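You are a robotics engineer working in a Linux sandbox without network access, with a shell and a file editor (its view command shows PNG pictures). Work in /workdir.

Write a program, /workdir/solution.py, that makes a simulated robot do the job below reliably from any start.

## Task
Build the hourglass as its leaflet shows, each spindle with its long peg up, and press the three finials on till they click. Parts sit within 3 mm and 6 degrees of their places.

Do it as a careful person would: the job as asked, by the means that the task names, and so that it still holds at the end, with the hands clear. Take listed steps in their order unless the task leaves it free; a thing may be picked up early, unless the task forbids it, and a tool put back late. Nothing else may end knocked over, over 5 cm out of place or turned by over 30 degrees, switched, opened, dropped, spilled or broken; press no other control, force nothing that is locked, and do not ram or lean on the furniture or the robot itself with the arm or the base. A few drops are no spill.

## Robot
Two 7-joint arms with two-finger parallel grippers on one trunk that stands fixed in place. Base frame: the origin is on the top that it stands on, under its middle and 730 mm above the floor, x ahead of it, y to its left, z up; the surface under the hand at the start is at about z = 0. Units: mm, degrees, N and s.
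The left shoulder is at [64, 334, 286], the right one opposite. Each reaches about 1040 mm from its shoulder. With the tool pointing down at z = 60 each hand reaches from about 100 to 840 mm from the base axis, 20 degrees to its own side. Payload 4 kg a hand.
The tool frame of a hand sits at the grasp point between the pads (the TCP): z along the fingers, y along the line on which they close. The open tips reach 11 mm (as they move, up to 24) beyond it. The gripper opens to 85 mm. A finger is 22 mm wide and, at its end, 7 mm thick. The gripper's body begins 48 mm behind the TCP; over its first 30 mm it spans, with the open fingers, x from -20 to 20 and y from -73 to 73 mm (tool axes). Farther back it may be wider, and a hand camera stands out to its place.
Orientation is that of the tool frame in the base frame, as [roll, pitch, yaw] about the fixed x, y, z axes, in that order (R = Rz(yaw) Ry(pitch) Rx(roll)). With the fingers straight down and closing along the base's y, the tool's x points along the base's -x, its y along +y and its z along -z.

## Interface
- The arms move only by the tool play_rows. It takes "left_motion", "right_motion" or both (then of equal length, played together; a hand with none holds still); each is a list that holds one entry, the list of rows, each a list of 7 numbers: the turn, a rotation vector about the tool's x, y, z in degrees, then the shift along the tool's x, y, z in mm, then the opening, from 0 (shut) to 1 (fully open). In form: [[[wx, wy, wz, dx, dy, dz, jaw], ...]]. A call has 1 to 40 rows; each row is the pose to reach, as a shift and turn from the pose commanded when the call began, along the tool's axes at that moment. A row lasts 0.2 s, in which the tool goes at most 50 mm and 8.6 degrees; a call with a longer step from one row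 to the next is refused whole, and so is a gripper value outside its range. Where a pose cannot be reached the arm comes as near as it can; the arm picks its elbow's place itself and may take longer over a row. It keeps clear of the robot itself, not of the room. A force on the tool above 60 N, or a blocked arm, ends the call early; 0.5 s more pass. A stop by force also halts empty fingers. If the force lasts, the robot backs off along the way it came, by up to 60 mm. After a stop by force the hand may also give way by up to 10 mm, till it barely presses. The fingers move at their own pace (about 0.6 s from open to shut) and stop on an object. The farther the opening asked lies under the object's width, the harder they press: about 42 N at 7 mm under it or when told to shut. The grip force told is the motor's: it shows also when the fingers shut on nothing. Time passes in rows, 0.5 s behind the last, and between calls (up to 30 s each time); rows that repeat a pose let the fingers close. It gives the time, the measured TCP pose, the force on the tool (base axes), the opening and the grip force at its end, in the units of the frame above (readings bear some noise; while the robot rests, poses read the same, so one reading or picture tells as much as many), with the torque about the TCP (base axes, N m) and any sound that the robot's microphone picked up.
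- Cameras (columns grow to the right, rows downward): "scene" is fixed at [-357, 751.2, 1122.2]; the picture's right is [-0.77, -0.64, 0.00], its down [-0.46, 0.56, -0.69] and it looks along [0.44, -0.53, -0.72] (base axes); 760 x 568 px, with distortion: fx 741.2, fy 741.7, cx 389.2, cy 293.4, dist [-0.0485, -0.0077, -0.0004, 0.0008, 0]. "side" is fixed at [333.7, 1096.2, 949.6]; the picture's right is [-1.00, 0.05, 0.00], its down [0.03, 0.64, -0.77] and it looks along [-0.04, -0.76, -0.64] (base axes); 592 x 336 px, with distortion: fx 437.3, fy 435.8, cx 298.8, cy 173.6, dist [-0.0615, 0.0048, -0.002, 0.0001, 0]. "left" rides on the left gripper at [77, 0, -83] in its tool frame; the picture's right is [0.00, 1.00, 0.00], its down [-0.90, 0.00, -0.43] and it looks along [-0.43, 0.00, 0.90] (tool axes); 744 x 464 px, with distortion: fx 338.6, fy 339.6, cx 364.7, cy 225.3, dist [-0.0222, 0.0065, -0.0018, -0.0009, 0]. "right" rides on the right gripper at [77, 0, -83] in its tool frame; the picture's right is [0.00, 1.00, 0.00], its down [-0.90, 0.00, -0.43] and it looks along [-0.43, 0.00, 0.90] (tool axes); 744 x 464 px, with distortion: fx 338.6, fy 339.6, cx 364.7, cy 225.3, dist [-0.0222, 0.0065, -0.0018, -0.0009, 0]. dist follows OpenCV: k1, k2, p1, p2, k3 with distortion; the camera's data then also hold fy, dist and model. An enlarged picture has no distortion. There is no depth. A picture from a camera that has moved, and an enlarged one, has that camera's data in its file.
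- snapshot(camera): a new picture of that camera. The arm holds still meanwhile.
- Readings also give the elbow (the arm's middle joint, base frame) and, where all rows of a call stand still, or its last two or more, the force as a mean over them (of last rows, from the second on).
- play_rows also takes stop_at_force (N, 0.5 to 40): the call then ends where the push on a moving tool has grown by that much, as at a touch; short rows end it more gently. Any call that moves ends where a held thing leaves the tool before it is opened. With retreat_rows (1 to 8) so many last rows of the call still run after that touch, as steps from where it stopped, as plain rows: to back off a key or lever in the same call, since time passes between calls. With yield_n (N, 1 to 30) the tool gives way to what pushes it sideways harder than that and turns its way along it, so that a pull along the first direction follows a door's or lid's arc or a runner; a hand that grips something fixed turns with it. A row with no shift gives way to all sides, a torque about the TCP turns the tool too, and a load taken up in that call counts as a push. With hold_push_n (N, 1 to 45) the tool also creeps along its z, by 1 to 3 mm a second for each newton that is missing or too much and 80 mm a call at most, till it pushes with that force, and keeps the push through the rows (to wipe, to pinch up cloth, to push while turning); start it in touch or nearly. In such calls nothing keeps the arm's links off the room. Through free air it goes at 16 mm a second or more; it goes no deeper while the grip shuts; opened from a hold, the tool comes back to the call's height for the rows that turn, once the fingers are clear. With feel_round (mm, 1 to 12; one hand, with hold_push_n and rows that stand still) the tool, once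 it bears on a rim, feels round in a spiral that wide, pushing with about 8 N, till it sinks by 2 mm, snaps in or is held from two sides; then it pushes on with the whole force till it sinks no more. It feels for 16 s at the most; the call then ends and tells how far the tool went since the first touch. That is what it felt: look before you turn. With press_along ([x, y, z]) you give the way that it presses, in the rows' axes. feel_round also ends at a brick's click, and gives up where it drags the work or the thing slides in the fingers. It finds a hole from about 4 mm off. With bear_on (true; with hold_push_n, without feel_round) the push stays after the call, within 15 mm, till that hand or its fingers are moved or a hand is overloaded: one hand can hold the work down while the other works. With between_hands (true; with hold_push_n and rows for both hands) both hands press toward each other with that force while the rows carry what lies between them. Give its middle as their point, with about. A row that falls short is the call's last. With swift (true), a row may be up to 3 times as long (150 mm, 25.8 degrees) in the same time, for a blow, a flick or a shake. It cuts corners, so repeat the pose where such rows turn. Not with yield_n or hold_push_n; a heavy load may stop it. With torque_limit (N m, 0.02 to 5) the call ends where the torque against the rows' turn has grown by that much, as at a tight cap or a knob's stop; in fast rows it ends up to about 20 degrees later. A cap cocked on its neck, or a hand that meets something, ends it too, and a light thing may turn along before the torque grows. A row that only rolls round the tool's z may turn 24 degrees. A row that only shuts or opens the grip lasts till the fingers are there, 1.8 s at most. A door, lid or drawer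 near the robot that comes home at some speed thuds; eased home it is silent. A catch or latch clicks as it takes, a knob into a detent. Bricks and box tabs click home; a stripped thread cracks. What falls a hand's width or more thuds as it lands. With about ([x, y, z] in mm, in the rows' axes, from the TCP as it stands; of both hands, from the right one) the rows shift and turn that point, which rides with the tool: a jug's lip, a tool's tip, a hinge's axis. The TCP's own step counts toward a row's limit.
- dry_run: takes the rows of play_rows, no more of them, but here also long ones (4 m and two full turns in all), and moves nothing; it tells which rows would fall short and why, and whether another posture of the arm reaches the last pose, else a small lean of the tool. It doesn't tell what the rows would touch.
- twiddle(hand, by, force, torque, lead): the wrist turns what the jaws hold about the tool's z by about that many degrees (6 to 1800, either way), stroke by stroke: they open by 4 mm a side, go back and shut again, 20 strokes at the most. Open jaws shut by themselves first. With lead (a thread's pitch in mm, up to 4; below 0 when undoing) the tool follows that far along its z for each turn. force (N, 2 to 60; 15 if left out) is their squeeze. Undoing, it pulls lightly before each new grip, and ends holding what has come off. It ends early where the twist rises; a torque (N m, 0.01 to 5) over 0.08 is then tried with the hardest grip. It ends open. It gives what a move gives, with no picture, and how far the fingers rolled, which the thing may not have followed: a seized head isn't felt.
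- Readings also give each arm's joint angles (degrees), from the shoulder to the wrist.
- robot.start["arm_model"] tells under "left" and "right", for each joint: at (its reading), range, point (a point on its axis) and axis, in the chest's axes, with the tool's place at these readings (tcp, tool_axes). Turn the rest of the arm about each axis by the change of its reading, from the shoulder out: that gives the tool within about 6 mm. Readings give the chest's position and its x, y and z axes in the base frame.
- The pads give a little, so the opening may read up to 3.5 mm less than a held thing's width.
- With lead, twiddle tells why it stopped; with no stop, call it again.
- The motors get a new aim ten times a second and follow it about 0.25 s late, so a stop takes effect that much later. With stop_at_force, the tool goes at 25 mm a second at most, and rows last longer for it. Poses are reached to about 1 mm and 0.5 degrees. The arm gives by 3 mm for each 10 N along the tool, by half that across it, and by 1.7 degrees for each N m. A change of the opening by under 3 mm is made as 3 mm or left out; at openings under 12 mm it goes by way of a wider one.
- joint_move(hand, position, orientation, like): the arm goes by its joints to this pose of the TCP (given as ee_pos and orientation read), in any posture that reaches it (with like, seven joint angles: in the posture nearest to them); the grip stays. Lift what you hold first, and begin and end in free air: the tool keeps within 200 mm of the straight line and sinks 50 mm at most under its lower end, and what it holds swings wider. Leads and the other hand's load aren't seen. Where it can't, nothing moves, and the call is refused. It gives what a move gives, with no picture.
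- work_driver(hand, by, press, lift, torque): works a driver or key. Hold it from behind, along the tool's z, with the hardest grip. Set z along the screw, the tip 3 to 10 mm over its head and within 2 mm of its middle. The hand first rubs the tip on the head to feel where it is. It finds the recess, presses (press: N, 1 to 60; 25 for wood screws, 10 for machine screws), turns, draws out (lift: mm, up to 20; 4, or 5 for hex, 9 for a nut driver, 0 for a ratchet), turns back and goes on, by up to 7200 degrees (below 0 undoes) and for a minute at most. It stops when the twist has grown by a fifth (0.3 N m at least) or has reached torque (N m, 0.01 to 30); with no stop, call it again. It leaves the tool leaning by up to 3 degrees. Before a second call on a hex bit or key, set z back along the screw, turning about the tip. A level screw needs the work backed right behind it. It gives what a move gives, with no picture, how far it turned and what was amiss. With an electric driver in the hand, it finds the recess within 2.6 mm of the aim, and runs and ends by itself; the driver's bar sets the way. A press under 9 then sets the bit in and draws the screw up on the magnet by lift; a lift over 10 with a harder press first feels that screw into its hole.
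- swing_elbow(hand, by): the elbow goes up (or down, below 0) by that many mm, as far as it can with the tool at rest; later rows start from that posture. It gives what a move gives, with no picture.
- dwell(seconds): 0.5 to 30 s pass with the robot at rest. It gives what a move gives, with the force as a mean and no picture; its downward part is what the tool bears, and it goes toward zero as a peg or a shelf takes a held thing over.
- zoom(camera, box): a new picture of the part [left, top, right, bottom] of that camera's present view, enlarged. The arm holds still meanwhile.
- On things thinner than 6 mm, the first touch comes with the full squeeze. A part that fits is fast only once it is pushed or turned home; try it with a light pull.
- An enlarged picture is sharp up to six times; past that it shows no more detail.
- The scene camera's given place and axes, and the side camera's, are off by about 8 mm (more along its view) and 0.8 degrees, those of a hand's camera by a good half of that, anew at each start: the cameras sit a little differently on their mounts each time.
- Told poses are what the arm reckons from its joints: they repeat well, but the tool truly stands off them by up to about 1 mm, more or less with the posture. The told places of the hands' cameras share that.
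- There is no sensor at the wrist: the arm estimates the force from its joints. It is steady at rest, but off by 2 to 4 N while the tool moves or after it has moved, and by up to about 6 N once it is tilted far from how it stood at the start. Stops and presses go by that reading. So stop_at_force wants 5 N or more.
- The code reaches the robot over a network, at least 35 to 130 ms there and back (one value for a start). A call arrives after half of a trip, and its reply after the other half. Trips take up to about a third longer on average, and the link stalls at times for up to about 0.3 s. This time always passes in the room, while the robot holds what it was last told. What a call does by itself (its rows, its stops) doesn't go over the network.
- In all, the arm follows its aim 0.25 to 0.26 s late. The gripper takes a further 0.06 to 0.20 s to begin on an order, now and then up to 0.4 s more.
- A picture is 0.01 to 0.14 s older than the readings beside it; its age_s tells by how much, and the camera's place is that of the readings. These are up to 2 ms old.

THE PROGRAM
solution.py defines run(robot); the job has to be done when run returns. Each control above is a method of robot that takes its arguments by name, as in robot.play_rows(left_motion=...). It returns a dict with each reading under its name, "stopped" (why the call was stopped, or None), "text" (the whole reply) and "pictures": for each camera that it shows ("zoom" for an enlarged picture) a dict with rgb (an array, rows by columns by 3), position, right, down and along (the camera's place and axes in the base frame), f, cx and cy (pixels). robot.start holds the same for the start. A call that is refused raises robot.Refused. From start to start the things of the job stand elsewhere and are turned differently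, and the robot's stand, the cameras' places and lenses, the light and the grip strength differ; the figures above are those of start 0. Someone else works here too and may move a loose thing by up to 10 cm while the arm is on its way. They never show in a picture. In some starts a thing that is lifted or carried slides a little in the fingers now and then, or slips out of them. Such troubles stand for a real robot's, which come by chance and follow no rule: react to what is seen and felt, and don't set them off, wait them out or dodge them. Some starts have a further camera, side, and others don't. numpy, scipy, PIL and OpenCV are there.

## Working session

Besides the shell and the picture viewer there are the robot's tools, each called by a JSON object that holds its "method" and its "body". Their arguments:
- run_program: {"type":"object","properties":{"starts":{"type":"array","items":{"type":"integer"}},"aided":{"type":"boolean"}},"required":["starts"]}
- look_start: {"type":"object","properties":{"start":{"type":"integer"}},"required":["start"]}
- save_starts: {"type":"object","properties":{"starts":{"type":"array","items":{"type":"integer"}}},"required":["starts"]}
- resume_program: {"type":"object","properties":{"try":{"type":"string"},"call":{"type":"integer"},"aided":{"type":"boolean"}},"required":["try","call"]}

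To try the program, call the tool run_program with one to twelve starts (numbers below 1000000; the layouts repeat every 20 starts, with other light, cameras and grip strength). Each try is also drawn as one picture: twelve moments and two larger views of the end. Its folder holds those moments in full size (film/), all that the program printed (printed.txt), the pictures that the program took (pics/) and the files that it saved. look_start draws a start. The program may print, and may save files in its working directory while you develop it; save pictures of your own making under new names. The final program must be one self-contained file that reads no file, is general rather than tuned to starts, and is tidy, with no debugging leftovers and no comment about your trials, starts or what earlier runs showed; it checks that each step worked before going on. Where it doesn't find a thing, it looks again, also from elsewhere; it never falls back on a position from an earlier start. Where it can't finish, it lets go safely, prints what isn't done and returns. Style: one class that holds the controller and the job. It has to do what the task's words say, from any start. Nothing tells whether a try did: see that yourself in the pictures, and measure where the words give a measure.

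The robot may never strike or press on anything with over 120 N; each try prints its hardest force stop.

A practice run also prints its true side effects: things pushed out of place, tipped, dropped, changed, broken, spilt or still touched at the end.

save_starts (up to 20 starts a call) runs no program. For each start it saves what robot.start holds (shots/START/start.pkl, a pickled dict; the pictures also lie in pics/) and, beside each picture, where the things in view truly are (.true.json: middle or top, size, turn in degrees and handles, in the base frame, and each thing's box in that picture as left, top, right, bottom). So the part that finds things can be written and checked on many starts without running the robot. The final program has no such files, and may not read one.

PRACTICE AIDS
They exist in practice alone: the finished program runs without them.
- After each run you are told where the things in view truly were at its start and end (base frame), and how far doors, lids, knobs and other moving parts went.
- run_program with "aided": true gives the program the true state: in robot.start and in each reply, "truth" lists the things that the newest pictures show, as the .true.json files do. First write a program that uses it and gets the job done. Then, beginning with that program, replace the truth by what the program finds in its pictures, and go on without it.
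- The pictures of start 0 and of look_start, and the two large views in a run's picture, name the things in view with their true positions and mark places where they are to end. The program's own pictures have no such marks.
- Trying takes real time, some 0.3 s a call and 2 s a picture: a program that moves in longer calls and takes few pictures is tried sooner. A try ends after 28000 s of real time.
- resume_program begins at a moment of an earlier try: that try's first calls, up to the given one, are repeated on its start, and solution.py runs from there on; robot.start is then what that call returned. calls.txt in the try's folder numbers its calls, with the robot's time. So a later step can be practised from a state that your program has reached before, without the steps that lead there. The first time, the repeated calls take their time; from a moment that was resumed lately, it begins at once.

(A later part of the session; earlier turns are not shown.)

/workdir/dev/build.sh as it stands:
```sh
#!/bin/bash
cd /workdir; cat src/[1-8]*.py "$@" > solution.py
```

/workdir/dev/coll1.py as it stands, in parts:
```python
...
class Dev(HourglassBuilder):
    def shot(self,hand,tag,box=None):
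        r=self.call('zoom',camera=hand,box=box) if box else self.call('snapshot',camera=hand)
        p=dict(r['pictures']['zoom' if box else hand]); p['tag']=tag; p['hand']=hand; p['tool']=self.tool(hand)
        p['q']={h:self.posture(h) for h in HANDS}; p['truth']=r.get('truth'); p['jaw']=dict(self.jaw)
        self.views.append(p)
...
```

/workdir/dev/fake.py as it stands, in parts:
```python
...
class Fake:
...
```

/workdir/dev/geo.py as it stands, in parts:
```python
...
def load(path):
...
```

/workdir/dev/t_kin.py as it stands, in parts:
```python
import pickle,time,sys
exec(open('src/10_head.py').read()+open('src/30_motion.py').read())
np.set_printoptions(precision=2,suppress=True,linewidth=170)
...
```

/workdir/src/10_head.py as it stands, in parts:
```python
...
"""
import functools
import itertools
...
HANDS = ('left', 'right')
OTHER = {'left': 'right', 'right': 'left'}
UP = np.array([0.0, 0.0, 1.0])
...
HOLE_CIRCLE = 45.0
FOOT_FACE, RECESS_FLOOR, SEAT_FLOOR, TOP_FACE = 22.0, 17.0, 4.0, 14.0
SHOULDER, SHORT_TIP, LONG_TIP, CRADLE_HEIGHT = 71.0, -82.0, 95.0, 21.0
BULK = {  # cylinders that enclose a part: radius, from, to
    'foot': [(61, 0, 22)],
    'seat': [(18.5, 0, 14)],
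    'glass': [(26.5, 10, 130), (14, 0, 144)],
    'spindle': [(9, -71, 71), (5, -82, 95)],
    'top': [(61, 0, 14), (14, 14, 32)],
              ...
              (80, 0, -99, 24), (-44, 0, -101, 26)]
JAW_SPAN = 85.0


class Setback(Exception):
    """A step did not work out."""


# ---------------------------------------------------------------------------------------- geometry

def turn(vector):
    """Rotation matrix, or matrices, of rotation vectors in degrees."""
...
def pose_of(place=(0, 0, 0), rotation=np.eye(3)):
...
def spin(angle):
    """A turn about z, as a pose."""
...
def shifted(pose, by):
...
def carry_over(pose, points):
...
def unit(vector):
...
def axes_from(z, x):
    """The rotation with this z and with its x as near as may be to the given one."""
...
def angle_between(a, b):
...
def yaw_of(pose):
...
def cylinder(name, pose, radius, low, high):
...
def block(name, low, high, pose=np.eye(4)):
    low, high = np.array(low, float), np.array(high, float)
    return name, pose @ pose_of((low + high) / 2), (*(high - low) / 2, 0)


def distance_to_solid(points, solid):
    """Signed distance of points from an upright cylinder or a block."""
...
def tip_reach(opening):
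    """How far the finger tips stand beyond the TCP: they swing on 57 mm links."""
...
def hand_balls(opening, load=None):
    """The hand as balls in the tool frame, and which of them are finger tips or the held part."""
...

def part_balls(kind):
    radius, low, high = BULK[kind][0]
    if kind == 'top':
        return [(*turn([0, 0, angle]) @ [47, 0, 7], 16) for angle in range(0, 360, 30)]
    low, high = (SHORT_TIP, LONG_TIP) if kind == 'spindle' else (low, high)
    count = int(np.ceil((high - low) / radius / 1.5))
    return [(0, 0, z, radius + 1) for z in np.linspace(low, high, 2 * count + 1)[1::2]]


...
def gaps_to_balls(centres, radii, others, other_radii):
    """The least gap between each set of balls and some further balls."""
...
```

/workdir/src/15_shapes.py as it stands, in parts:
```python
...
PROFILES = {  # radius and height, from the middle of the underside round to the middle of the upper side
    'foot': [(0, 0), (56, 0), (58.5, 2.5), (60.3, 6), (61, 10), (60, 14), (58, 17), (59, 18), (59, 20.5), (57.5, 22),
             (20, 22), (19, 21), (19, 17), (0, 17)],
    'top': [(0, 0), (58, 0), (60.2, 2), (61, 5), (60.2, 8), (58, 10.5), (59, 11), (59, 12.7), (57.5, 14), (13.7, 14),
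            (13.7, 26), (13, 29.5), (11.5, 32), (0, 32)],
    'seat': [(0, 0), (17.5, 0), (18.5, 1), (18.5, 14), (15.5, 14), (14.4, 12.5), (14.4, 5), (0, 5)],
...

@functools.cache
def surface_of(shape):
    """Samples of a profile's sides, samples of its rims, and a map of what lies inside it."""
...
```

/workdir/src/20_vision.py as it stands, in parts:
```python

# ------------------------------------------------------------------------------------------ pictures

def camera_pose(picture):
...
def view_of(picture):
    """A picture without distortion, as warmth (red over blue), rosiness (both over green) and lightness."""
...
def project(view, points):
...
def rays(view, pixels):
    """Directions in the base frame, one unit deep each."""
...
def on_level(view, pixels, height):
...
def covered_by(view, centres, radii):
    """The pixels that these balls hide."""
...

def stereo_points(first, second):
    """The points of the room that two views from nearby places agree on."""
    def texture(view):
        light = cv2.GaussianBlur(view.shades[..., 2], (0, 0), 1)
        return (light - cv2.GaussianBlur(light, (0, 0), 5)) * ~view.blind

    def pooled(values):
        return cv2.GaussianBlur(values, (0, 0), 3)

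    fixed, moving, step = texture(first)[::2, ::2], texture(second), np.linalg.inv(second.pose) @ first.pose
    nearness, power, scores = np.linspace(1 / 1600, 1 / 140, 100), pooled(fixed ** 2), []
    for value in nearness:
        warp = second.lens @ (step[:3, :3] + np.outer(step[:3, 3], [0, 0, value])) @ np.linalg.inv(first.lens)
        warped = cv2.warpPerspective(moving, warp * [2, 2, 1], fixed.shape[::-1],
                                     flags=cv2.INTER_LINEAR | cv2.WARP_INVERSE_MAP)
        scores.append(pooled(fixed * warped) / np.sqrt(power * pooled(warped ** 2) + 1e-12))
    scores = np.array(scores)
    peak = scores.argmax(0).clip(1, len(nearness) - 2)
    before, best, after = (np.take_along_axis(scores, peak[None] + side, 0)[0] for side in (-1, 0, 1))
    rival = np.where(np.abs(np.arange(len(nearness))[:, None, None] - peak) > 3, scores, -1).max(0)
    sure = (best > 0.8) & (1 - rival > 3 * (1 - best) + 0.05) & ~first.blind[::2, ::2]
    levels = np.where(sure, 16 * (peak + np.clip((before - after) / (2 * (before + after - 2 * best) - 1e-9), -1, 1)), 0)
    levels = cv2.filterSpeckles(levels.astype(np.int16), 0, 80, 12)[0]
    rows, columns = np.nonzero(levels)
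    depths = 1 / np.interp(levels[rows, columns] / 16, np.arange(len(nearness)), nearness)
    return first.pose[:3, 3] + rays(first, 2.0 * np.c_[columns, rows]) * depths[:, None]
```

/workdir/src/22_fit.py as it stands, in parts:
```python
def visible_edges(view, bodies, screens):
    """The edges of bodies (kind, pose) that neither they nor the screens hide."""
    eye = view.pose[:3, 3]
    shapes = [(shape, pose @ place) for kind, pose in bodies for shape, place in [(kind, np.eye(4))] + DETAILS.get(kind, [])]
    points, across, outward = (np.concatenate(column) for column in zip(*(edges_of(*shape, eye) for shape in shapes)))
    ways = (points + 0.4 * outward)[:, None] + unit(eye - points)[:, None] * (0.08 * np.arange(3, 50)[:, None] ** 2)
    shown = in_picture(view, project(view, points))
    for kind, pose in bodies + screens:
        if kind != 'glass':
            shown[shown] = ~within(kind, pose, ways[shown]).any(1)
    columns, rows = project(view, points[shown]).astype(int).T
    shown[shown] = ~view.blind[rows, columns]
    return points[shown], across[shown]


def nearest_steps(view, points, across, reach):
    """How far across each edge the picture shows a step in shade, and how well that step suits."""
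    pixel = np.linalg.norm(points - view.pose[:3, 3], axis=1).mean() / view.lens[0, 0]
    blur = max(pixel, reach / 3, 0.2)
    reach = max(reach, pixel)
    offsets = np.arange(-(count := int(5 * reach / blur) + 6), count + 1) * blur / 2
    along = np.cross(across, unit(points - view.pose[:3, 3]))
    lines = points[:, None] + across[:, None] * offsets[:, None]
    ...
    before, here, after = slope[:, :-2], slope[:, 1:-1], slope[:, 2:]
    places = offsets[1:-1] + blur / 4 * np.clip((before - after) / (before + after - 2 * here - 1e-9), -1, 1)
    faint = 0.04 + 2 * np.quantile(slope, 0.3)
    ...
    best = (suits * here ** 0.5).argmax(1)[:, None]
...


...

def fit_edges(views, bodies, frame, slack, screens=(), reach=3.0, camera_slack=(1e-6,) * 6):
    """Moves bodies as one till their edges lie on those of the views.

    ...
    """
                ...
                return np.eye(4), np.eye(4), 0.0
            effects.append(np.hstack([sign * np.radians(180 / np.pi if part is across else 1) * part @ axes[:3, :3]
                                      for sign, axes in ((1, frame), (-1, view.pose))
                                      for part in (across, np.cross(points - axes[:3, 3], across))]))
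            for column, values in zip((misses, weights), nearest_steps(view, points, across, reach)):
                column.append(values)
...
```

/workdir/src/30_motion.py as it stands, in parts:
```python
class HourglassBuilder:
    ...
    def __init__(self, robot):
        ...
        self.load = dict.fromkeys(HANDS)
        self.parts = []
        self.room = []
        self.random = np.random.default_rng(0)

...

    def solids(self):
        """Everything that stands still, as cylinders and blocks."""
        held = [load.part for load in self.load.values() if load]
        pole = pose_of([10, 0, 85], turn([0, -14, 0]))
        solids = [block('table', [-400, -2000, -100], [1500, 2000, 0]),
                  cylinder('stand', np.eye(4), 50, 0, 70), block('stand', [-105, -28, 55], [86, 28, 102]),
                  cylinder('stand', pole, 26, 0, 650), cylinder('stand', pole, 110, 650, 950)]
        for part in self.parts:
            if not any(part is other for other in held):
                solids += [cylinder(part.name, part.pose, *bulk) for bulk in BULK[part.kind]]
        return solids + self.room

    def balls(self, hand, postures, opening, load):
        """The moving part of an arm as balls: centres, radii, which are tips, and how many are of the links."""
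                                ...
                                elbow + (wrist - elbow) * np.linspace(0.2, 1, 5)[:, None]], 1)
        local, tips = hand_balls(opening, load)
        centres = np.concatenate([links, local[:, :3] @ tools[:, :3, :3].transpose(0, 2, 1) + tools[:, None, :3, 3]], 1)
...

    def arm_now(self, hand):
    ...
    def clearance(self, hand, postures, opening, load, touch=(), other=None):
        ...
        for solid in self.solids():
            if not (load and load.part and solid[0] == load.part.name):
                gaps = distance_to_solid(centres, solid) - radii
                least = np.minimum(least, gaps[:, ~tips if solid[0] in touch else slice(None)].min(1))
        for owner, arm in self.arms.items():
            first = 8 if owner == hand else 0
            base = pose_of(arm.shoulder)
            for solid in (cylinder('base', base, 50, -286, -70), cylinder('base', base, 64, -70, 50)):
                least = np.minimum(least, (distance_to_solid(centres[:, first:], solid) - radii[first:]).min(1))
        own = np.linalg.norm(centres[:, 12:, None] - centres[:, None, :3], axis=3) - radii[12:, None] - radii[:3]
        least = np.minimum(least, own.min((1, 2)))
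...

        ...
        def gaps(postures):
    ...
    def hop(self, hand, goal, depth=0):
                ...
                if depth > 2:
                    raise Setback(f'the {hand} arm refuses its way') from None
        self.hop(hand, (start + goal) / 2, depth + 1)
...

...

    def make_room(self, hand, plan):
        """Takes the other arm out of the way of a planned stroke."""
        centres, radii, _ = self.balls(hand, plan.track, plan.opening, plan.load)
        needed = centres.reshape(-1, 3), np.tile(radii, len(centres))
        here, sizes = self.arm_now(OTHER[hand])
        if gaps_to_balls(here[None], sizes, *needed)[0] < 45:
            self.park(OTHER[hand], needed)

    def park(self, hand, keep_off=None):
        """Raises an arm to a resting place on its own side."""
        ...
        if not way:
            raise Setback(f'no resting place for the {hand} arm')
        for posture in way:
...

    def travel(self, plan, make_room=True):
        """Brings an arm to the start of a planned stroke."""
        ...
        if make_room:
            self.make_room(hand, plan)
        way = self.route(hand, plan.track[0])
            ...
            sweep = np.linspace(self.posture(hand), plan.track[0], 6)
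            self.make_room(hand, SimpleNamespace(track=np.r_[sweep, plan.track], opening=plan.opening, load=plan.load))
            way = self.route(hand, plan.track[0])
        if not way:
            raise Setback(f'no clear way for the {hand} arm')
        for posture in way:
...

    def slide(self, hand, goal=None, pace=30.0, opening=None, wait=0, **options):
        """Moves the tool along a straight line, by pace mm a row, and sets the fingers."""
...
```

View /workdir/v/a.png

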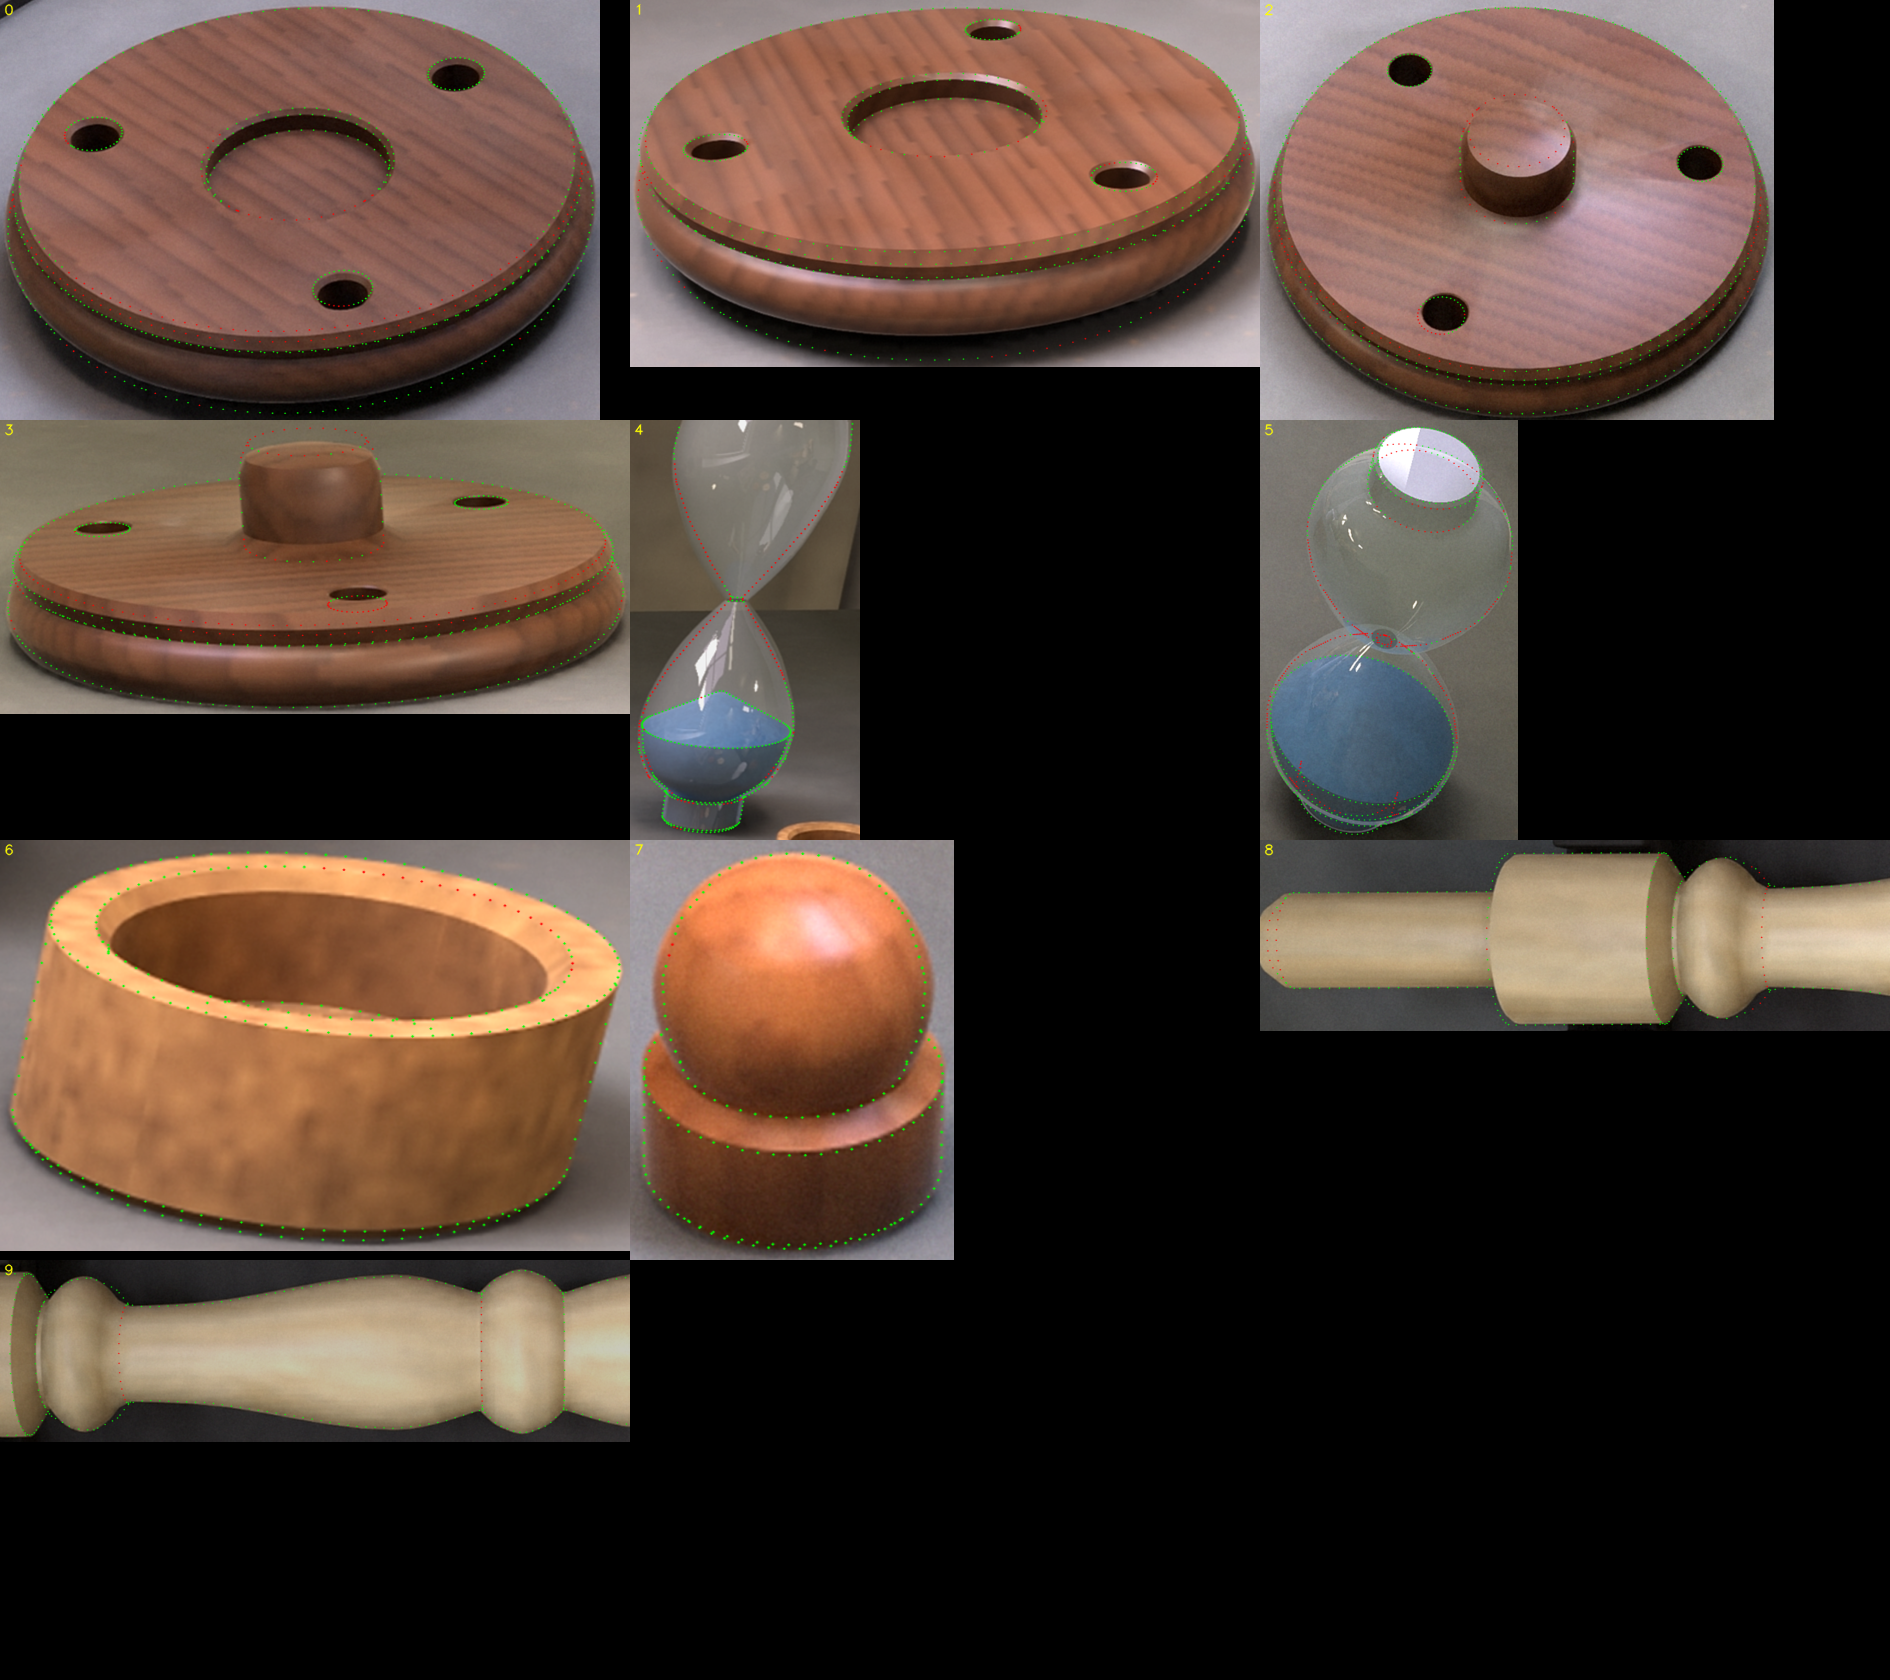

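```bash
cd /workdir; python - <<'E'
s=open('src/20_vision.py').read()
a=s.index('def stereo_points')
s=s[:a]+'''def stereo_points(view, others):
    """The points of the room that a view and some others from nearby places agree on."""
    def texture(view):
        light = cv2.GaussianBlur(view.shades[..., 2], (0, 0), 1)
        return (light - cv2.GaussianBlur(light, (0, 0), 5)) * ~view.blind

    def pooled(values):
        return cv2.GaussianBlur(values, (0, 0), 3)

    fixed, nearness = texture(view)[::2, ::2], np.linspace(1 / 1400, 1 / 140, 90)
    power, scores = pooled(fixed ** 2), np.zeros((len(nearness), *fixed.shape), np.float32)
    for other in others:
        moving, step = texture(other), np.linalg.inv(other.pose) @ view.pose
        for score, value in zip(scores, nearness):
            warp = other.lens @ (step[:3, :3] + np.outer(step[:3, 3], [0, 0, value])) @ np.linalg.inv(view.lens)
            warped = cv2.warpPerspective(moving, warp * [2, 2, 1], fixed.shape[::-1],
                                         flags=cv2.INTER_LINEAR | cv2.WARP_INVERSE_MAP)
            score += pooled(fixed * warped) / np.sqrt(power * pooled(warped ** 2) + 1e-12) / len(others)
    peak = scores.argmax(0).clip(1, len(nearness) - 2)
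    before, best, after = (np.take_along_axis(scores, peak[None] + side, 0)[0] for side in (-1, 0, 1))
    rival = np.where(np.abs(np.arange(len(nearness))[:, None, None] - peak) > 3, scores, -1).max(0)
    sure = (best > 0.72) & (1 - rival > 2 * (1 - best) + 0.05) & ~view.blind[::2, ::2]
    levels = np.where(sure, 16 * (peak + summit(before, best, after)), 0).astype(np.int16)
    rows, columns = np.nonzero(cv2.filterSpeckles(levels, 0, 80, 12)[0])
    depths = 1 / np.interp(levels[rows, columns] / 16, np.arange(len(nearness)), nearness)
    return view.pose[:3, 3] + rays(view, 2.0 * np.c_[columns, rows]) * depths[:, None]


def summit(before, here, after):
    """Where a parabola through three neighbouring values peaks."""
    return np.clip((before - after) / (2 * (before + after - 2 * here) - 1e-9), -1, 1)


def walls_among(points):
    """Heading and distance of the room's walls, and whether each was seen or only lies beyond all that was."""
    cells = 10 * np.unique(np.round(points[(points[:, 2] > 60) & (points[:, 2] < 380), :2] / 10), axis=0)

    def wall(heading):
        counts, edges = np.histogram(cells @ turn([0, 0, heading])[:2, 0], np.arange(300, 1500, 5))
        beyond = np.r_[np.cumsum(counts[::-1])[::-1][7:], np.zeros(7)]
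        scores = np.convolve(counts, np.ones(4), 'same') - np.minimum(beyond, 0.25 * beyond + 30)
        return scores.max(), edges[scores.argmax()]

    main = max(range(-100, 101), key=lambda heading: wall(heading)[0])
    walls = []
    for heading in range(main - 180, main + 181, 90):
        if abs(heading) < 125:
            score, distance = wall(heading)
            seen = np.quantile(points[points[:, 2] > -20, :2] @ turn([0, 0, heading])[:2, 0], 0.995)
            walls.append((heading, distance, True) if score > 50 and distance > seen - 60 else (heading, seen + 200, False))
    return walls


def against_table(view):
    """The shades of a view less those of the table round about."""
    gain, zero = np.array([100, 100, 40], np.float32), np.array([128, 128, 0], np.float32)
    coarse = np.clip(view.shades * gain + zero, 0, 255).astype(np.uint8)
    coarse[view.blind] = np.median(coarse[~view.blind], 0)
    window = int(min(40 * view.lens[0, 0] / view.pose[2, 3], 60)) * 2 + 1
    table = cv2.resize(cv2.medianBlur(coarse[::4, ::4], window), view.blind.shape[::-1])
    return (cv2.GaussianBlur(view.shades, (0, 0), 1) - (table - zero) / gain) * ~view.blind[..., None]


def blobs_in(view):
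    """Patches that stand out from the table: the convex outline and the shade of each."""
    shades = against_table(view)
    warmth, rose = shades[..., 0], cv2.GaussianBlur(shades[..., 1], (0, 0), 1.5)
    for mask in (warmth > 0.12, warmth > 0.22, warmth > 0.4, warmth > 0.65, rose > 0.05, rose < -0.05,
                 warmth < -0.08, warmth < -0.2):
        mask = cv2.morphologyEx(mask.astype(np.uint8), cv2.MORPH_OPEN, np.ones((3, 3)))
        count, labels, boxes, _ = cv2.connectedComponentsWithStats(mask)
        for label, (left, top, width, height, area) in enumerate(boxes[1:], 1):
            if area > 30:
                rows, columns = np.nonzero(labels[top:top + height, left:left + width] == label) + np.array([[top], [left]])
                outline = cv2.convexHull(np.c_[columns, rows].astype(np.float32))[:, 0]
                if area > 0.4 * cv2.contourArea(outline) > 0:
                    yield outline, np.median(shades[rows, columns], 0)


def outline_of(view, bodies):
    """The convex outline of what is opaque of some bodies."""
    points = [carry_over(pose, rings_of('sand' if kind == 'glass' else kind)) for kind, pose in bodies]
    return cv2.convexHull(project(view, np.concatenate(points)).astype(np.float32))[:, 0]


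def middle_of(outline):
    moments = cv2.moments(outline)
    return np.array([moments['m10'], moments['m01']]) / max(moments['m00'], 1e-6)


def sightings(view, wanted):
    """The poses in which things would look like the blobs of a view: overlap, kind, pose, best first.

    wanted: for each kind, the bodies that it consists of, and its rests (height of its origin, tilt).
    """
    found = []
    for outline, shade in blobs_in(view):
        middle, area = middle_of(outline), cv2.contourArea(outline)
        for kind, (bodies, rests) in wanted.items():
            if not ((shade > SHADES[kind][0]) & (shade < SHADES[kind][1])).all():
                continue
            for height, tilt in rests:
                flat = on_level(view, outline, height)[:, :2]
                lengthwise = np.linalg.svd(flat - flat.mean(0))[2][0]
                turns = [0, 180] if kind == 'spindle' else range(0, 360, 15) if tilt % 180 or len(bodies) > 1 else [0]
                for angle in np.degrees(np.arctan2(lengthwise[1], lengthwise[0])) + np.array(turns):
                    pose = pose_of(on_level(view, middle, height), turn([0, 0, angle]) @ turn([0, tilt, 0]))
                    for _ in range(3):
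                        expected = outline_of(view, [(part, pose @ place) for part, place in bodies])
                        pose[:3, 3] = on_level(view, project(view, pose[:3, 3]) + middle - middle_of(expected), height)
                        if not 0.3 < cv2.contourArea(expected) / area < 3:
                            break
                    else:
                        common = cv2.intersectConvexConvex(expected, outline)[0]
                        found.append((common / (area + cv2.contourArea(expected) - common), kind, pose))
    return sorted((sighting for sighting in found if sighting[0] > 0.6), key=lambda sighting: -sighting[0])


def turned_to_holes(view, kind, pose):
    """A disc's pose, turned so that its holes lie on the darkest spots."""
    angles = np.arange(0, 360, 1.5)
    spots = [[HOLE_CIRCLE + x, y, FOOT_FACE if kind == 'foot' else TOP_FACE] for x in (-2, 0, 2) for y in (-2, 0, 2)]
    pixels = project(view, np.array([carry_over(pose @ spin(angle), spots) for angle in angles])).astype(np.float32)
    light = cv2.remap(view.shades[..., 2], pixels, None, cv2.INTER_LINEAR, borderMode=cv2.BORDER_REPLICATE).mean(1)
    light -= (np.roll(light, 9) + np.roll(light, -9)) / 2
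    return pose @ spin(angles[light.reshape(3, -1).sum(0).argmin()])
'''
open('src/20_vision.py','w').write(s)

s=open('src/15_shapes.py').read()
s=s.replace('''@functools.cache
def surface_of''','''SHADES = {  # least and greatest warmth, rosiness and lightness against the table
    'foot': ((0.08, 0.03, -1.3), (0.85, 0.35, 0.4)), 'top': ((0.08, 0.03, -1.3), (0.85, 0.35, 0.4)),
    'seat': ((0.35, -0.2, -0.8), (1.1, -0.01, 0.4)), 'finial': ((0.45, -0.1, -1), (1.4, 0.15, 0.4)),
    'spindle': ((0.12, -0.25, -0.25), (0.65, -0.03, 1.5)), 'glass': ((-1, -0.15, -0.6), (-0.08, 0.15, 1)),
}
RESTS = {  # how a part may lie on the table: the height of its origin and its tilt, the usual way first
    'foot': [(0, 0)], 'top': [(0, 0)], 'seat': [(0, 0), (14, 180), (18.5, 90)], 'glass': [(0, 0), (26.5, 90)],
    'spindle': [(CRADLE_HEIGHT, 90), (9, 90)], 'finial': [(0, 0), (10.5, 90)],
}


@functools.cache
def rings_of(shape):
    corners = cv2.convexHull(np.array(PROFILES[shape], np.float32))[:, 0]
    return np.concatenate([turn([[0, 0, angle] for angle in range(0, 360, 15)]) @ [radius, 0, height] for radius, height in corners])


@functools.cache
def surface_of''')
open('src/15_shapes.py','w').write(s)

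s=open('src/22_fit.py').read()
s=s.replace('''    columns, rows = project(view, points[shown]).astype(int).T
    shown[shown] = ~view.blind[rows, columns]
''','''    for _, pose, size in view.fingers:
        start, ends = ((place - pose[:3, 3]) @ pose[:3, :3] for place in (eye, points))
        shares = (np.array([[[-1]], [[1]]]) * size[:3] - start) / (ends - start + 1e-9)
        shown &= shares.min(0).max(1) > np.minimum(shares.max(0).min(1), 1)
''').replace("blur / 4 * np.clip((before - after) / (before + after - 2 * here - 1e-9), -1, 1)","blur / 2 * summit(before, here, after)")
s=s.replace('''            effects.append(np.hstack([sign * np.radians(180 / np.pi if part is across else 1) * part @ axes[:3, :3]
                                      for sign, axes in ((1, frame), (-1, view.pose))
                                      for part in (across, np.cross(points - axes[:3, 3], across))]))
''','''            effects.append(np.c_[leverage(frame, points, across), -leverage(view.pose, points, across)])
''').replace('''def fit_edges''','''def leverage(frame, points, across):
    """How far points go across their edges for each shift along, and each turn about, the axes of a frame."""
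    return np.c_[across @ frame[:3, :3], np.radians(np.cross(points - frame[:3, 3], across)) @ frame[:3, :3]]


def fit_edges''')
open('src/22_fit.py','w').write(s)

s=open('src/30_motion.py').read()
s=s.replace('''        self.parts = []
        self.room = []
''','''        self.parts, self.serial = [], itertools.count(1)
        self.room, self.cradle, self.cloud, self.clutter = [], [], np.zeros((0, 3)), None
        self.pictures = {hand: robot.start['pictures'][hand] for hand in HANDS}
        self.mount = {hand: np.linalg.inv(self.tool(hand)) @ camera_pose(self.pictures[hand]) for hand in HANDS}
''')
s=s.replace('''    def solids(self):
        """Everything that stands still, as cylinders and blocks."""
        held = [load.part for load in self.load.values() if load]
        pole = pose_of([10, 0, 85], turn([0, -14, 0]))
        solids = [block('table', [-400, -2000, -100], [1500, 2000, 0]),
                  cylinder('stand', np.eye(4), 50, 0, 70), block('stand', [-105, -28, 55], [86, 28, 102]),
                  cylinder('stand', pole, 26, 0, 650), cylinder('stand', pole, 110, 650, 950)]
        for part in self.parts:
            if not any(part is other for other in held):
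                solids += [cylinder(part.name, part.pose, *bulk) for bulk in BULK[part.kind]]
        return solids + self.room
''','''    def trunk(self):
        """The parts of the robot that don't move: the camera stand and the base of each arm."""
        pole = pose_of([10, 0, 85], turn([0, -14, 0]))
        solids = [cylinder('stand', np.eye(4), 50, 0, 70), block('stand', [-105, -28, 55], [86, 28, 102]),
                  cylinder('stand', pole, 26, 0, 650), cylinder('stand', pole, 110, 650, 950)]
        for hand, arm in self.arms.items():
            solids += [cylinder(hand, pose_of(arm.shoulder), *bulk) for bulk in ((50, -286, -70), (64, -70, 50))]
        return solids

    def solids(self):
        """Everything that stands still, as cylinders and blocks."""
        held = [load.part.name for load in self.load.values() if load]
        parts = [cylinder(part.name, part.pose, *bulk) for part in self.parts if part.name not in held
                 for bulk in BULK[part.kind]]
        return [block('table', [-2000, -2000, -100], [2000, 2000, 0])] + self.trunk() + parts + self.cradle + self.room
''')
s=s.replace('''                gaps = distance_to_solid(centres, solid) - radii
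                least = np.minimum(least, gaps[:, ~tips if solid[0] in touch else slice(None)].min(1))
        for owner, arm in self.arms.items():
            first = 8 if owner == hand else 0
            base = pose_of(arm.shoulder)
            for solid in (cylinder('base', base, 50, -286, -70), cylinder('base', base, 64, -70, 50)):
                least = np.minimum(least, (distance_to_solid(centres[:, first:], solid) - radii[first:]).min(1))
''','''                some = ~tips if solid[0] in touch else slice(8 if solid[0] == hand else 0, None)
                least = np.minimum(least, (distance_to_solid(centres[:, some], solid) - radii[some]).min(1))
        if self.clutter:
            least = np.minimum(least, (self.clutter.query(centres, distance_upper_bound=110)[0] - radii).min(1))
''').replace("if not (load and load.part and solid[0] == load.part.name):","if not (load and solid[0] == load.part.name):")
s=s.replace("local, tips = hand_balls(opening, load)","local, tips = hand_balls(opening or (load.width if load else 0), load)")
open('src/30_motion.py','w').write(s)
E
cat > src/40_look.py <<'E'

    # ------------------------------------------------------------------------------------- looking

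    def view(self, hand, bodies=None, margin=12):
        """A new view from a hand's camera; given bodies, an enlarged one of them."""
        eye = self.tool(hand) @ self.mount[hand]
        if bodies:
            wide = self.pictures[hand]
            size = np.array(np.shape(wide['rgb'])[1::-1])
            lens = np.array([[wide['f'], 0, wide['cx']], [0, wide['f'], wide['cy']], [0, 0, 1]])
            points = np.concatenate([carry_over(pose, rings_of(kind)) for kind, pose in bodies])
            pixels = np.clip(project(SimpleNamespace(pose=eye, lens=lens), points), 0, size)
            spare = margin * wide['f'] / np.linalg.norm(points.mean(0) - eye[:3, 3])
            half = size / 2 * np.clip(((np.ptp(pixels, axis=0) + 2 * spare) / size).max(), 0.2, 0.99)
            middle = np.clip((pixels.min(0) + pixels.max(0)) / 2, half, size - half)
            box = np.r_[middle - half, middle + half].astype(int).tolist()
            view = view_of(self.call('zoom', camera=hand, box=box)['pictures']['zoom'])
        else:
            view = view_of(self.call('snapshot', camera=hand)['pictures'][hand])
        tool, width = self.tool(hand), self.state[hand + '_width']
        view.pose, view.fingers = tool @ self.mount[hand], finger_blocks(tool, width)
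        view.balls = [np.concatenate(column) for column in zip(*map(self.arm_now, HANDS))]
        view.blind = covered_by(view, *view.balls)
        return view

    def in_sight(self, eyes, target, ignore=()):
        """Whether nothing stands between each eye and the target."""
        ways = target + (np.asarray(eyes) - target)[:, None] * np.linspace(0.08, 0.9, 30)[:, None]
        clear = np.ones(len(ways), bool)
        for solid in self.solids():
            if solid[0] not in ('table', 'unknown', 'wall', *ignore):
                clear &= distance_to_solid(ways, solid).min(1) > 5
        return clear & (self.clutter.query(ways, distance_upper_bound=20)[0].min(1) > 12 if self.clutter else True)

    def watch(self, target, distances, steps=((0, 0, 0),), hands=HANDS, ignore=()):
        """Brings a hand's camera to look down at a target, with room for some steps in the camera's axes."""
        ways = [turn([0, 0, bearing]) @ turn([0, lean, 0]) @ UP for lean in (10, 25, 42) for bearing in range(0, 360, 45)]
        eyes = np.array([target + way * distance for way in ways for distance in distances])
        costs = np.array([angle_between(way, UP) / 2 for way in ways for _ in distances])
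        costs += 100 * ~self.in_sight(eyes, target, ignore)
        cameras = [pose_of(eye, axes_from(target - eye, [1, 0, 0]) @ turn([0, 0, roll]) @ turn([-10, 0, 0]))
                   for eye in eyes for roll in range(0, 360, 60)]
        plans = []
        for hand in hands:
            strokes = [[camera @ pose_of(step) @ np.linalg.inv(self.mount[hand]) for step in steps] for camera in cameras]
            plan = self.plan(hand, strokes, JAW_SPAN, self.load[hand], costs=np.repeat(costs, 6), least=10)
            if plan:
                plan.cost += 40 * self.in_the_way(plan)
                plans.append(plan)
        return self.travel_by_best(plans)

    # ---------------------------------------------------------------------- finding room and parts

    def fence_in(self):
        """Until the walls are seen, the arms keep within the room that they take up now, high over the table."""
        centres, radii = (np.concatenate(column) for column in zip(*map(self.arm_now, HANDS)))
        self.room = [block('unknown', [-2000, -2000, 0], [2000, 2000, 280])]
        for heading in range(-120, 121, 15):
            reach = (centres @ turn([0, 0, heading])[:, 0] + radii).max()
            self.room.append(block('wall', [reach + 25, -3000, 0], [4000, 3000, 2000], spin(heading)))
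        for hand in HANDS:
            inward = shifted(self.aim[hand], np.r_[-60 * unit(self.aim[hand][:2, 3]), 20])
            self.slide(hand, inward, opening=JAW_SPAN)
            self.slide(hand, shifted(inward, UP * max(350 - inward[2, 3], 0)))

    def map_room(self, views):
        """Adds what three views show to the cloud of things round about, and finds the walls in it."""
        points = 10 * np.unique(np.round(stereo_points(views[1], views[::2]) / 10), axis=0)
        centres, radii = views[1].balls
        keep = (np.linalg.norm(points[:, None] - centres, axis=2) - radii).min(1, initial=99) > 30
        for solid in self.trunk():
            keep &= distance_to_solid(points, solid) > 50
        self.cloud = np.unique(np.r_[self.cloud, points[keep & (points[:, 2] > -20)]], axis=0)
        walls = walls_among(self.cloud) if len(self.cloud) > 200 else []
        if any(seen for _, _, seen in walls):
            self.room = [solid for solid in self.room if solid[0] == 'unknown']
            for heading, distance, _ in walls:
                self.room += [block('wall', [distance - 5, -3000, 0], [4000, 3000, 2000], spin(heading)),
                              block('wall', [distance - SILL[0], -3000, SILL[1]], [4000, 3000, SILL[2]], spin(heading))]
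        self.sort_cloud()

    def sort_cloud(self):
        """Takes the parts out of the cloud; what stands tall in the rest is clutter to keep clear of."""
        for part in self.parts:
            for bulk in BULK[part.kind]:
                self.cloud = self.cloud[distance_to_solid(self.cloud, cylinder('', part.pose, *bulk)) > 32]
        tall = self.cloud[self.cloud[:, 2] > 40]
        if len(tall) > 20:
            self.clutter = cKDTree(tall[cKDTree(tall).query_ball_point(tall, 30, return_length=True) > 12])

    def missing(self):
        return [kind for kind, count in COUNTS.items() if sum(part.kind == kind for part in self.parts) < count]

    def recognise(self, views, wanted, near=None, within=0, least=0.45):
        """What the views show of the wanted things, one for each place: share of edges found, kind and pose."""
        found, tried = [], []
        for overlap, kind, pose in sightings(views[0], wanted):
            centre = centre_of(kind, pose)
            if near is not None and np.linalg.norm((centre - near)[:2]) > within:
                continue
            if self.clutter and self.clutter.query(np.linspace(centre, views[0].pose[:3, 3], 60))[0].min() < 8:
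                continue
            rivals = [(other, place, earlier) for other, place, earlier in tried
                      if np.linalg.norm(centre_of(other, place) - centre) < 30]
            if len(rivals) > 5 or any(overlap < earlier - 0.15 or other == kind and abs(place[2, 3] - pose[2, 3]) < 1
                                      and angle_between(place[:3, 2], pose[:3, 2]) < 25 for other, place, earlier in rivals):
                continue
            tried.append((kind, pose, overlap))
            if kind in ('foot', 'top') and len(wanted[kind][0]) == 1:
                pose = turned_to_holes(views[0], kind, pose)
            pose, share = self.refine(views, wanted[kind][0], pose)
            found.append((share + overlap / 4, share, kind, pose))
        best = []
        for _, share, kind, pose in sorted(found, key=lambda item: -item[0]):
            if share > least and not any(overlapping(kind, pose, *other[1:]) for other in best):
                best.append((share, kind, pose))
        return best

    def refine(self, views, bodies, pose, slack=(4, 4, 0.5, 0.1, 0.1, 5), screens=(), reach=3.0):
        """The pose in which some bodies (kind, place in that pose) suit the views best, and the share of edges found."""
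        placed = [(kind, pose @ place) for kind, place in bodies]
        move, _, share = fit_edges(views, placed, pose_of(centre_of(*placed[0])), slack, screens, reach)
        return move @ pose, share

    def scan(self, target, distances=(480, 580, 680), hands=HANDS):
        """Maps the room round a target and notes the missing parts that are seen there."""
        plan = self.watch(np.array(target, float), distances, ((45, 0, 0), (0, 0, 0), (0, 45, 0)), hands)
        views = []
        for pose in plan.poses:
            self.slide(plan.hand, pose, opening=JAW_SPAN, wait=1)
            views.append(self.view(plan.hand))
        self.map_room(views)
        self.note_parts(views)

    def note_parts(self, views):
        for turned in (views, views[::-1]):
            kinds = self.missing()
            kinds += ['foot', 'top'] * bool({'foot', 'top'} & set(kinds))
            wanted = {kind: ([(kind, np.eye(4))], RESTS[kind]) for kind in kinds}
            for _, kind, pose in self.recognise(turned, wanted):
                if kind in self.missing() and not any(overlapping(kind, pose, part.kind, part.pose) for part in self.parts):
                    self.parts.append(SimpleNamespace(kind=kind, name=f'{kind} {next(self.serial)}', pose=pose, place=None))
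                    self.sort_cloud()

    def survey(self):
        """Looks over the whole table, from high up."""
        self.fence_in()
        stations = [(self.aim[hand][:3, 3] * [1, 1, 0] + [80, 0, 0], [hand]) for hand in HANDS]
        for number, (target, hands) in enumerate(stations + [((x, y, 0), HANDS) for x, y in STATIONS]):
            if number < 7 or self.missing():
                with contextlib.suppress(Setback):
                    self.scan(target, hands=hands)
        self.room = [solid for solid in self.room if solid[0] != 'unknown']
E
python - <<'E'
s=open('/workdir/src/30_motion.py').read()
s=s.replace('''    def make_room(self, hand, plan):
        """Takes the other arm out of the way of a planned stroke."""
        centres, radii, _ = self.balls(hand, plan.track, plan.opening, plan.load)
        needed = centres.reshape(-1, 3), np.tile(radii, len(centres))
        here, sizes = self.arm_now(OTHER[hand])
        if gaps_to_balls(here[None], sizes, *needed)[0] < 45:
            self.park(OTHER[hand], needed)
''','''    def swept_by(self, plan):
        centres, radii, _ = self.balls(plan.hand, plan.track, plan.opening, plan.load)
        return centres.reshape(-1, 3), np.tile(radii, len(centres))

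    def in_the_way(self, plan):
        """Whether the other arm stands in the way of a planned stroke."""
        centres, radii = self.arm_now(OTHER[plan.hand])
        return gaps_to_balls(centres[None], radii, *self.swept_by(plan))[0] < 45

    def make_room(self, plan):
        if self.in_the_way(plan):
            self.park(OTHER[plan.hand], self.swept_by(plan))
''')
s=s.replace("self.make_room(hand, plan)","self.make_room(plan)").replace("self.make_room(hand, SimpleNamespace(track=np.r_[sweep, plan.track], opening=plan.opening, load=plan.load))","self.make_room(SimpleNamespace(**vars(plan) | {'track': np.r_[sweep, plan.track]}))")
s=s.replace('''    def slide(self''','''    def travel_by_best(self, plans):
        """Travels by the cheapest of some plans that there is a way to, and returns it."""
        for plan in sorted(plans, key=lambda plan: plan.cost):
            with contextlib.suppress(Blocked):
                self.travel(plan)
                return plan
        raise Blocked('neither arm gets there')

    def slide(self''')
s=s.replace("raise Setback(f'no resting","raise Blocked(f'no resting").replace("raise Setback(f'no clear","raise Blocked(f'no clear").replace("raise Setback(f'the {hand} arm refuses","raise Blocked(f'the {hand} arm refuses")
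open('/workdir/src/30_motion.py','w').write(s)
s=open('/workdir/src/10_head.py').read()
s=s.replace('import functools','import contextlib\nimport functools')
s=s.replace('''    """A step did not work out."""
''','''    """A step did not work out."""


class Blocked(Setback):
    """There is no way."""
''')
s=s.replace('''JAW_SPAN = 85.0
''','''JAW_SPAN = 85.0

SILL = (80, 390, 475)  # how far a window sill may stand out from a wall, and between which heights
STATIONS = [(450, 50), (130, -150), (130, 180), (380, -550), (400, 450), (80, -650), (300, -900), (100, 600), (550, -300)]
''').replace("BULK = {","COUNTS = {'foot': 1, 'seat': 1, 'glass': 1, 'spindle': 3, 'top': 1, 'finial': 3}\nBULK = {")
s=s.replace('''def part_balls''','''def finger_blocks(tool, opening):
    """The fingers as blocks, to tell what they hide."""
    half, tip = opening / 2, tip_reach(opening)
    return [block('finger', [-width, side * (half + near), tip - far], [width, side * (half + out), tip - back], tool)
            for side in (1, -1) for width, near, out, back, far in ((11.5, 0.3, 14, -1, 40), (19, 0, 45, 38, 90))]


def centre_of(kind, pose):
    return carry_over(pose, [0, 0, np.mean(BULK[kind][0][1:])])


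def overlapping(kind, pose, other_kind, other_pose):
    """Whether two parts would take up the same room."""
    return any(distance_to_solid(centre_of(*one), cylinder('', two[1], *BULK[two[0]][0])) < 5
               for one, two in itertools.permutations([(kind, pose), (other_kind, other_pose)]))


def part_balls''')
s=s.replace("pose @ pose_of((low + high) / 2), (*(high - low) / 2, 0)","pose @ pose_of((low + high) / 2), (*np.abs(high - low) / 2, 0)")
open('/workdir/src/10_head.py','w').write(s)
E
cat > dev/harness.py <<'E'


import pickle,time,sys,traceback
np.set_printoptions(precision=2,suppress=True,linewidth=170)
KIND={'hourglass foot':'foot','cork seat':'seat','sand glass':'glass','knobbed hourglass top':'top','turned spindle':'spindle','acorn finial':'finial'}
MID={'foot':11,'seat':7,'glass':72,'top':16,'spindle':6.5,'finial':12.5}
class Logged(HourglassBuilder):
    n=0; verbose=True
    def __init__(self,robot):
        super().__init__(robot); self.meta=[]; self.tag=''
    def call(self,control,**a):
        try: r=super().call(control,**a)
        except self.robot.Refused as e:
            print('   REFUSED',control,str(e)[:150]); raise
        h=a.get('hand') or ('left' if 'left_motion' in a else 'right' if 'right_motion' in a else None)
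        self.n+=1
        if h and self.verbose:
            S=self.state; extra=[l[:160] for l in r['text'].split('\n') if not l.startswith(('t:','left_','right_','chest','truth')) and 'joints allow' not in l]
            print(f"  #{self.n} {control[:5]} {h[0]} t{S['t']:.0f}",S[h+'_ee_pos'],'F',S[h+'_ft_force'],'w',S[h+'_width'],extra or '')
        return r
    def view(self,hand,*a,**k):
        v=super().view(hand,*a,**k); v.n=self.n
        self.meta.append(dict(n=self.n,tag=self.tag,hand=hand,pose=v.pose,tool=self.tool(hand),fingers=v.fingers,balls=v.balls,truth=self.state.get('truth'),parts=[(p.kind,p.pose.copy(),p.place is not None) for p in self.parts],load=self.load[hand] and (self.load[hand].part.kind,self.load[hand].pose.copy())))
        return v
    def true_off(self,kind,pose):
        self.known=getattr(self,'known',{})
        ts=[t for t in self.state.get('truth') or [] if KIND.get(t['name'])==kind]
        if not ts: return 'untold'
        c=carry_over(pose,[0,0,MID[kind]]); t=min(ts,key=lambda t:np.linalg.norm(t['centre']-c)); s=f"off {np.round(c-t['centre'],1)}"
        if kind in('foot','top'): s+=f" yaw {(yaw_of(pose)-t['yaw']-90+60)%120-60:.1f}"
        if kind=='spindle' and abs(pose[2,2])<.5: s+=f" yaw {(np.degrees(np.arctan2(pose[1,2],pose[0,2]))-t['yaw']-90+180)%360-180:.1f}"
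        return s+f" tilt {angle_between(pose[:3,2],UP):.1f}/{t['tilt']}"
def logged_run(cls,robot):
    t=time.time(); out=sys.stdout; sys.stdout=open('log.txt','w',buffering=1); d=cls(robot)
    try: m=d.job()
    except Exception as e: traceback.print_exc(file=sys.stdout); m=repr(e)
    pickle.dump(d.meta,open('meta.pkl','wb'))
    sys.stdout.close(); sys.stdout=out; print(m,'real',round(time.time()-t),'cpu',round(time.process_time()))
E
cat > dev/coll2.py <<'E'
class Dev(Logged):
    def map_room(self,views):
        super().map_room(views); print('  walls',len(self.cloud),[(h,int(d),s) for h,d,s in walls_among(self.cloud)])
    def recognise(self,*a,**k):
        t=time.time(); r=super().recognise(*a,**k)
        for sh,kind,pose in r: print(f'    seen {kind} {sh:.2f}',pose[:3,3].round(),self.true_off(kind,pose))
        print(f'    ({time.time()-t:.1f}s)'); return r
    def job(self):
        self.verbose=False; self.tag='survey'; self.survey(); print('missing',self.missing())
        for kind in ('foot','top','seat','glass','finial','spindle'):
            ps=[p for p in self.parts if p.kind==kind]
            if not ps: continue
            p=max(ps,key=lambda p:-abs(p.pose[0,3]-330)); c=centre_of(kind,p.pose); d=260 if kind=='glass' else 200
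            h='left' if c[1]>100 else 'right'
            for lean,bears in((5,range(0,360,45)),(28,range(0,120,30)),(28,range(180,300,30)),(52,range(0,360,30)),(68,range(0,360,30))):
                eyes=np.array([c+turn([0,0,b])@turn([0,lean,0])@UP*d*f for b in bears for f in(1,1.4)]); ok=self.in_sight(eyes,c,[p.name,'cradle'])
                st=[[pose_of(e,axes_from(c-e,[1,0,0])@turn([0,0,r])@turn([-10,0,0]))@np.linalg.inv(self.mount[h])] for e in eyes[ok] for r in range(0,360,30)]
                pl=st and self.plan(h,st,85,least=20)
                if not pl: print('no',kind,lean); continue
                try: self.travel(pl)
                except Blocked as e: print(e); continue
                self.slide(h,wait=1); self.tag=f'close {kind} {lean}'; self.view(h,[(kind,p.pose)],15); self.meta[-1]['target']=(kind,p.pose)
        return 'missing '+str(self.missing())
def run(robot): logged_run(Dev,robot)
E
dev/build.sh dev/harness.py dev/coll2.py
python - <<'E' 2>&1 | tail -30
import sys,time; sys.path[:0]=['.','dev']
import solution as S; from fake import Fake
t=time.time(); d=S.Dev(Fake(S,9)); print(d.job(),time.time()-t)
E
```

```text
    ~~~~~~~~~^^^^^^^^^^^^^^^^^^^^^
  File "/workdir/solution.py", line 981, in scan
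    self.map_room(views)
    ~~~~~~~~~~~~~^^^^^^^
  File "/workdir/solution.py", line 1043, in map_room
    super().map_room(views); print('  walls',len(self.cloud),[(h,int(d),s) for h,d,s in walls_among(self.cloud)])
                                                                                        ~~~~~~~~~~~^^^^^^^^^^^^
  File "/workdir/solution.py", line 454, in walls_among
    seen = np.quantile(points[points[:, 2] > -20, :2] @ turn([0, 0, heading])[:2, 0], 0.995)
    return _quantile_unchecked(
        a, q, axis, out, overwrite_input, method, keepdims, weights)
    return _ureduce(a,
                    func=_quantile_ureduce_func,
    ...<5 lines>...
                    overwrite_input=overwrite_input,
                    method=method)
    r = func(a, **kwargs)
    result = _quantile(arr,
                       quantiles=q,
    ...<2 lines>...
                       out=out,
                       weights=wgt)
    slices_having_nans = np.isnan(arr[-1, ...])
                                  ~~~^^^^^^^^^
IndexError: index -1 is out of bounds for axis 0 with size 0
```

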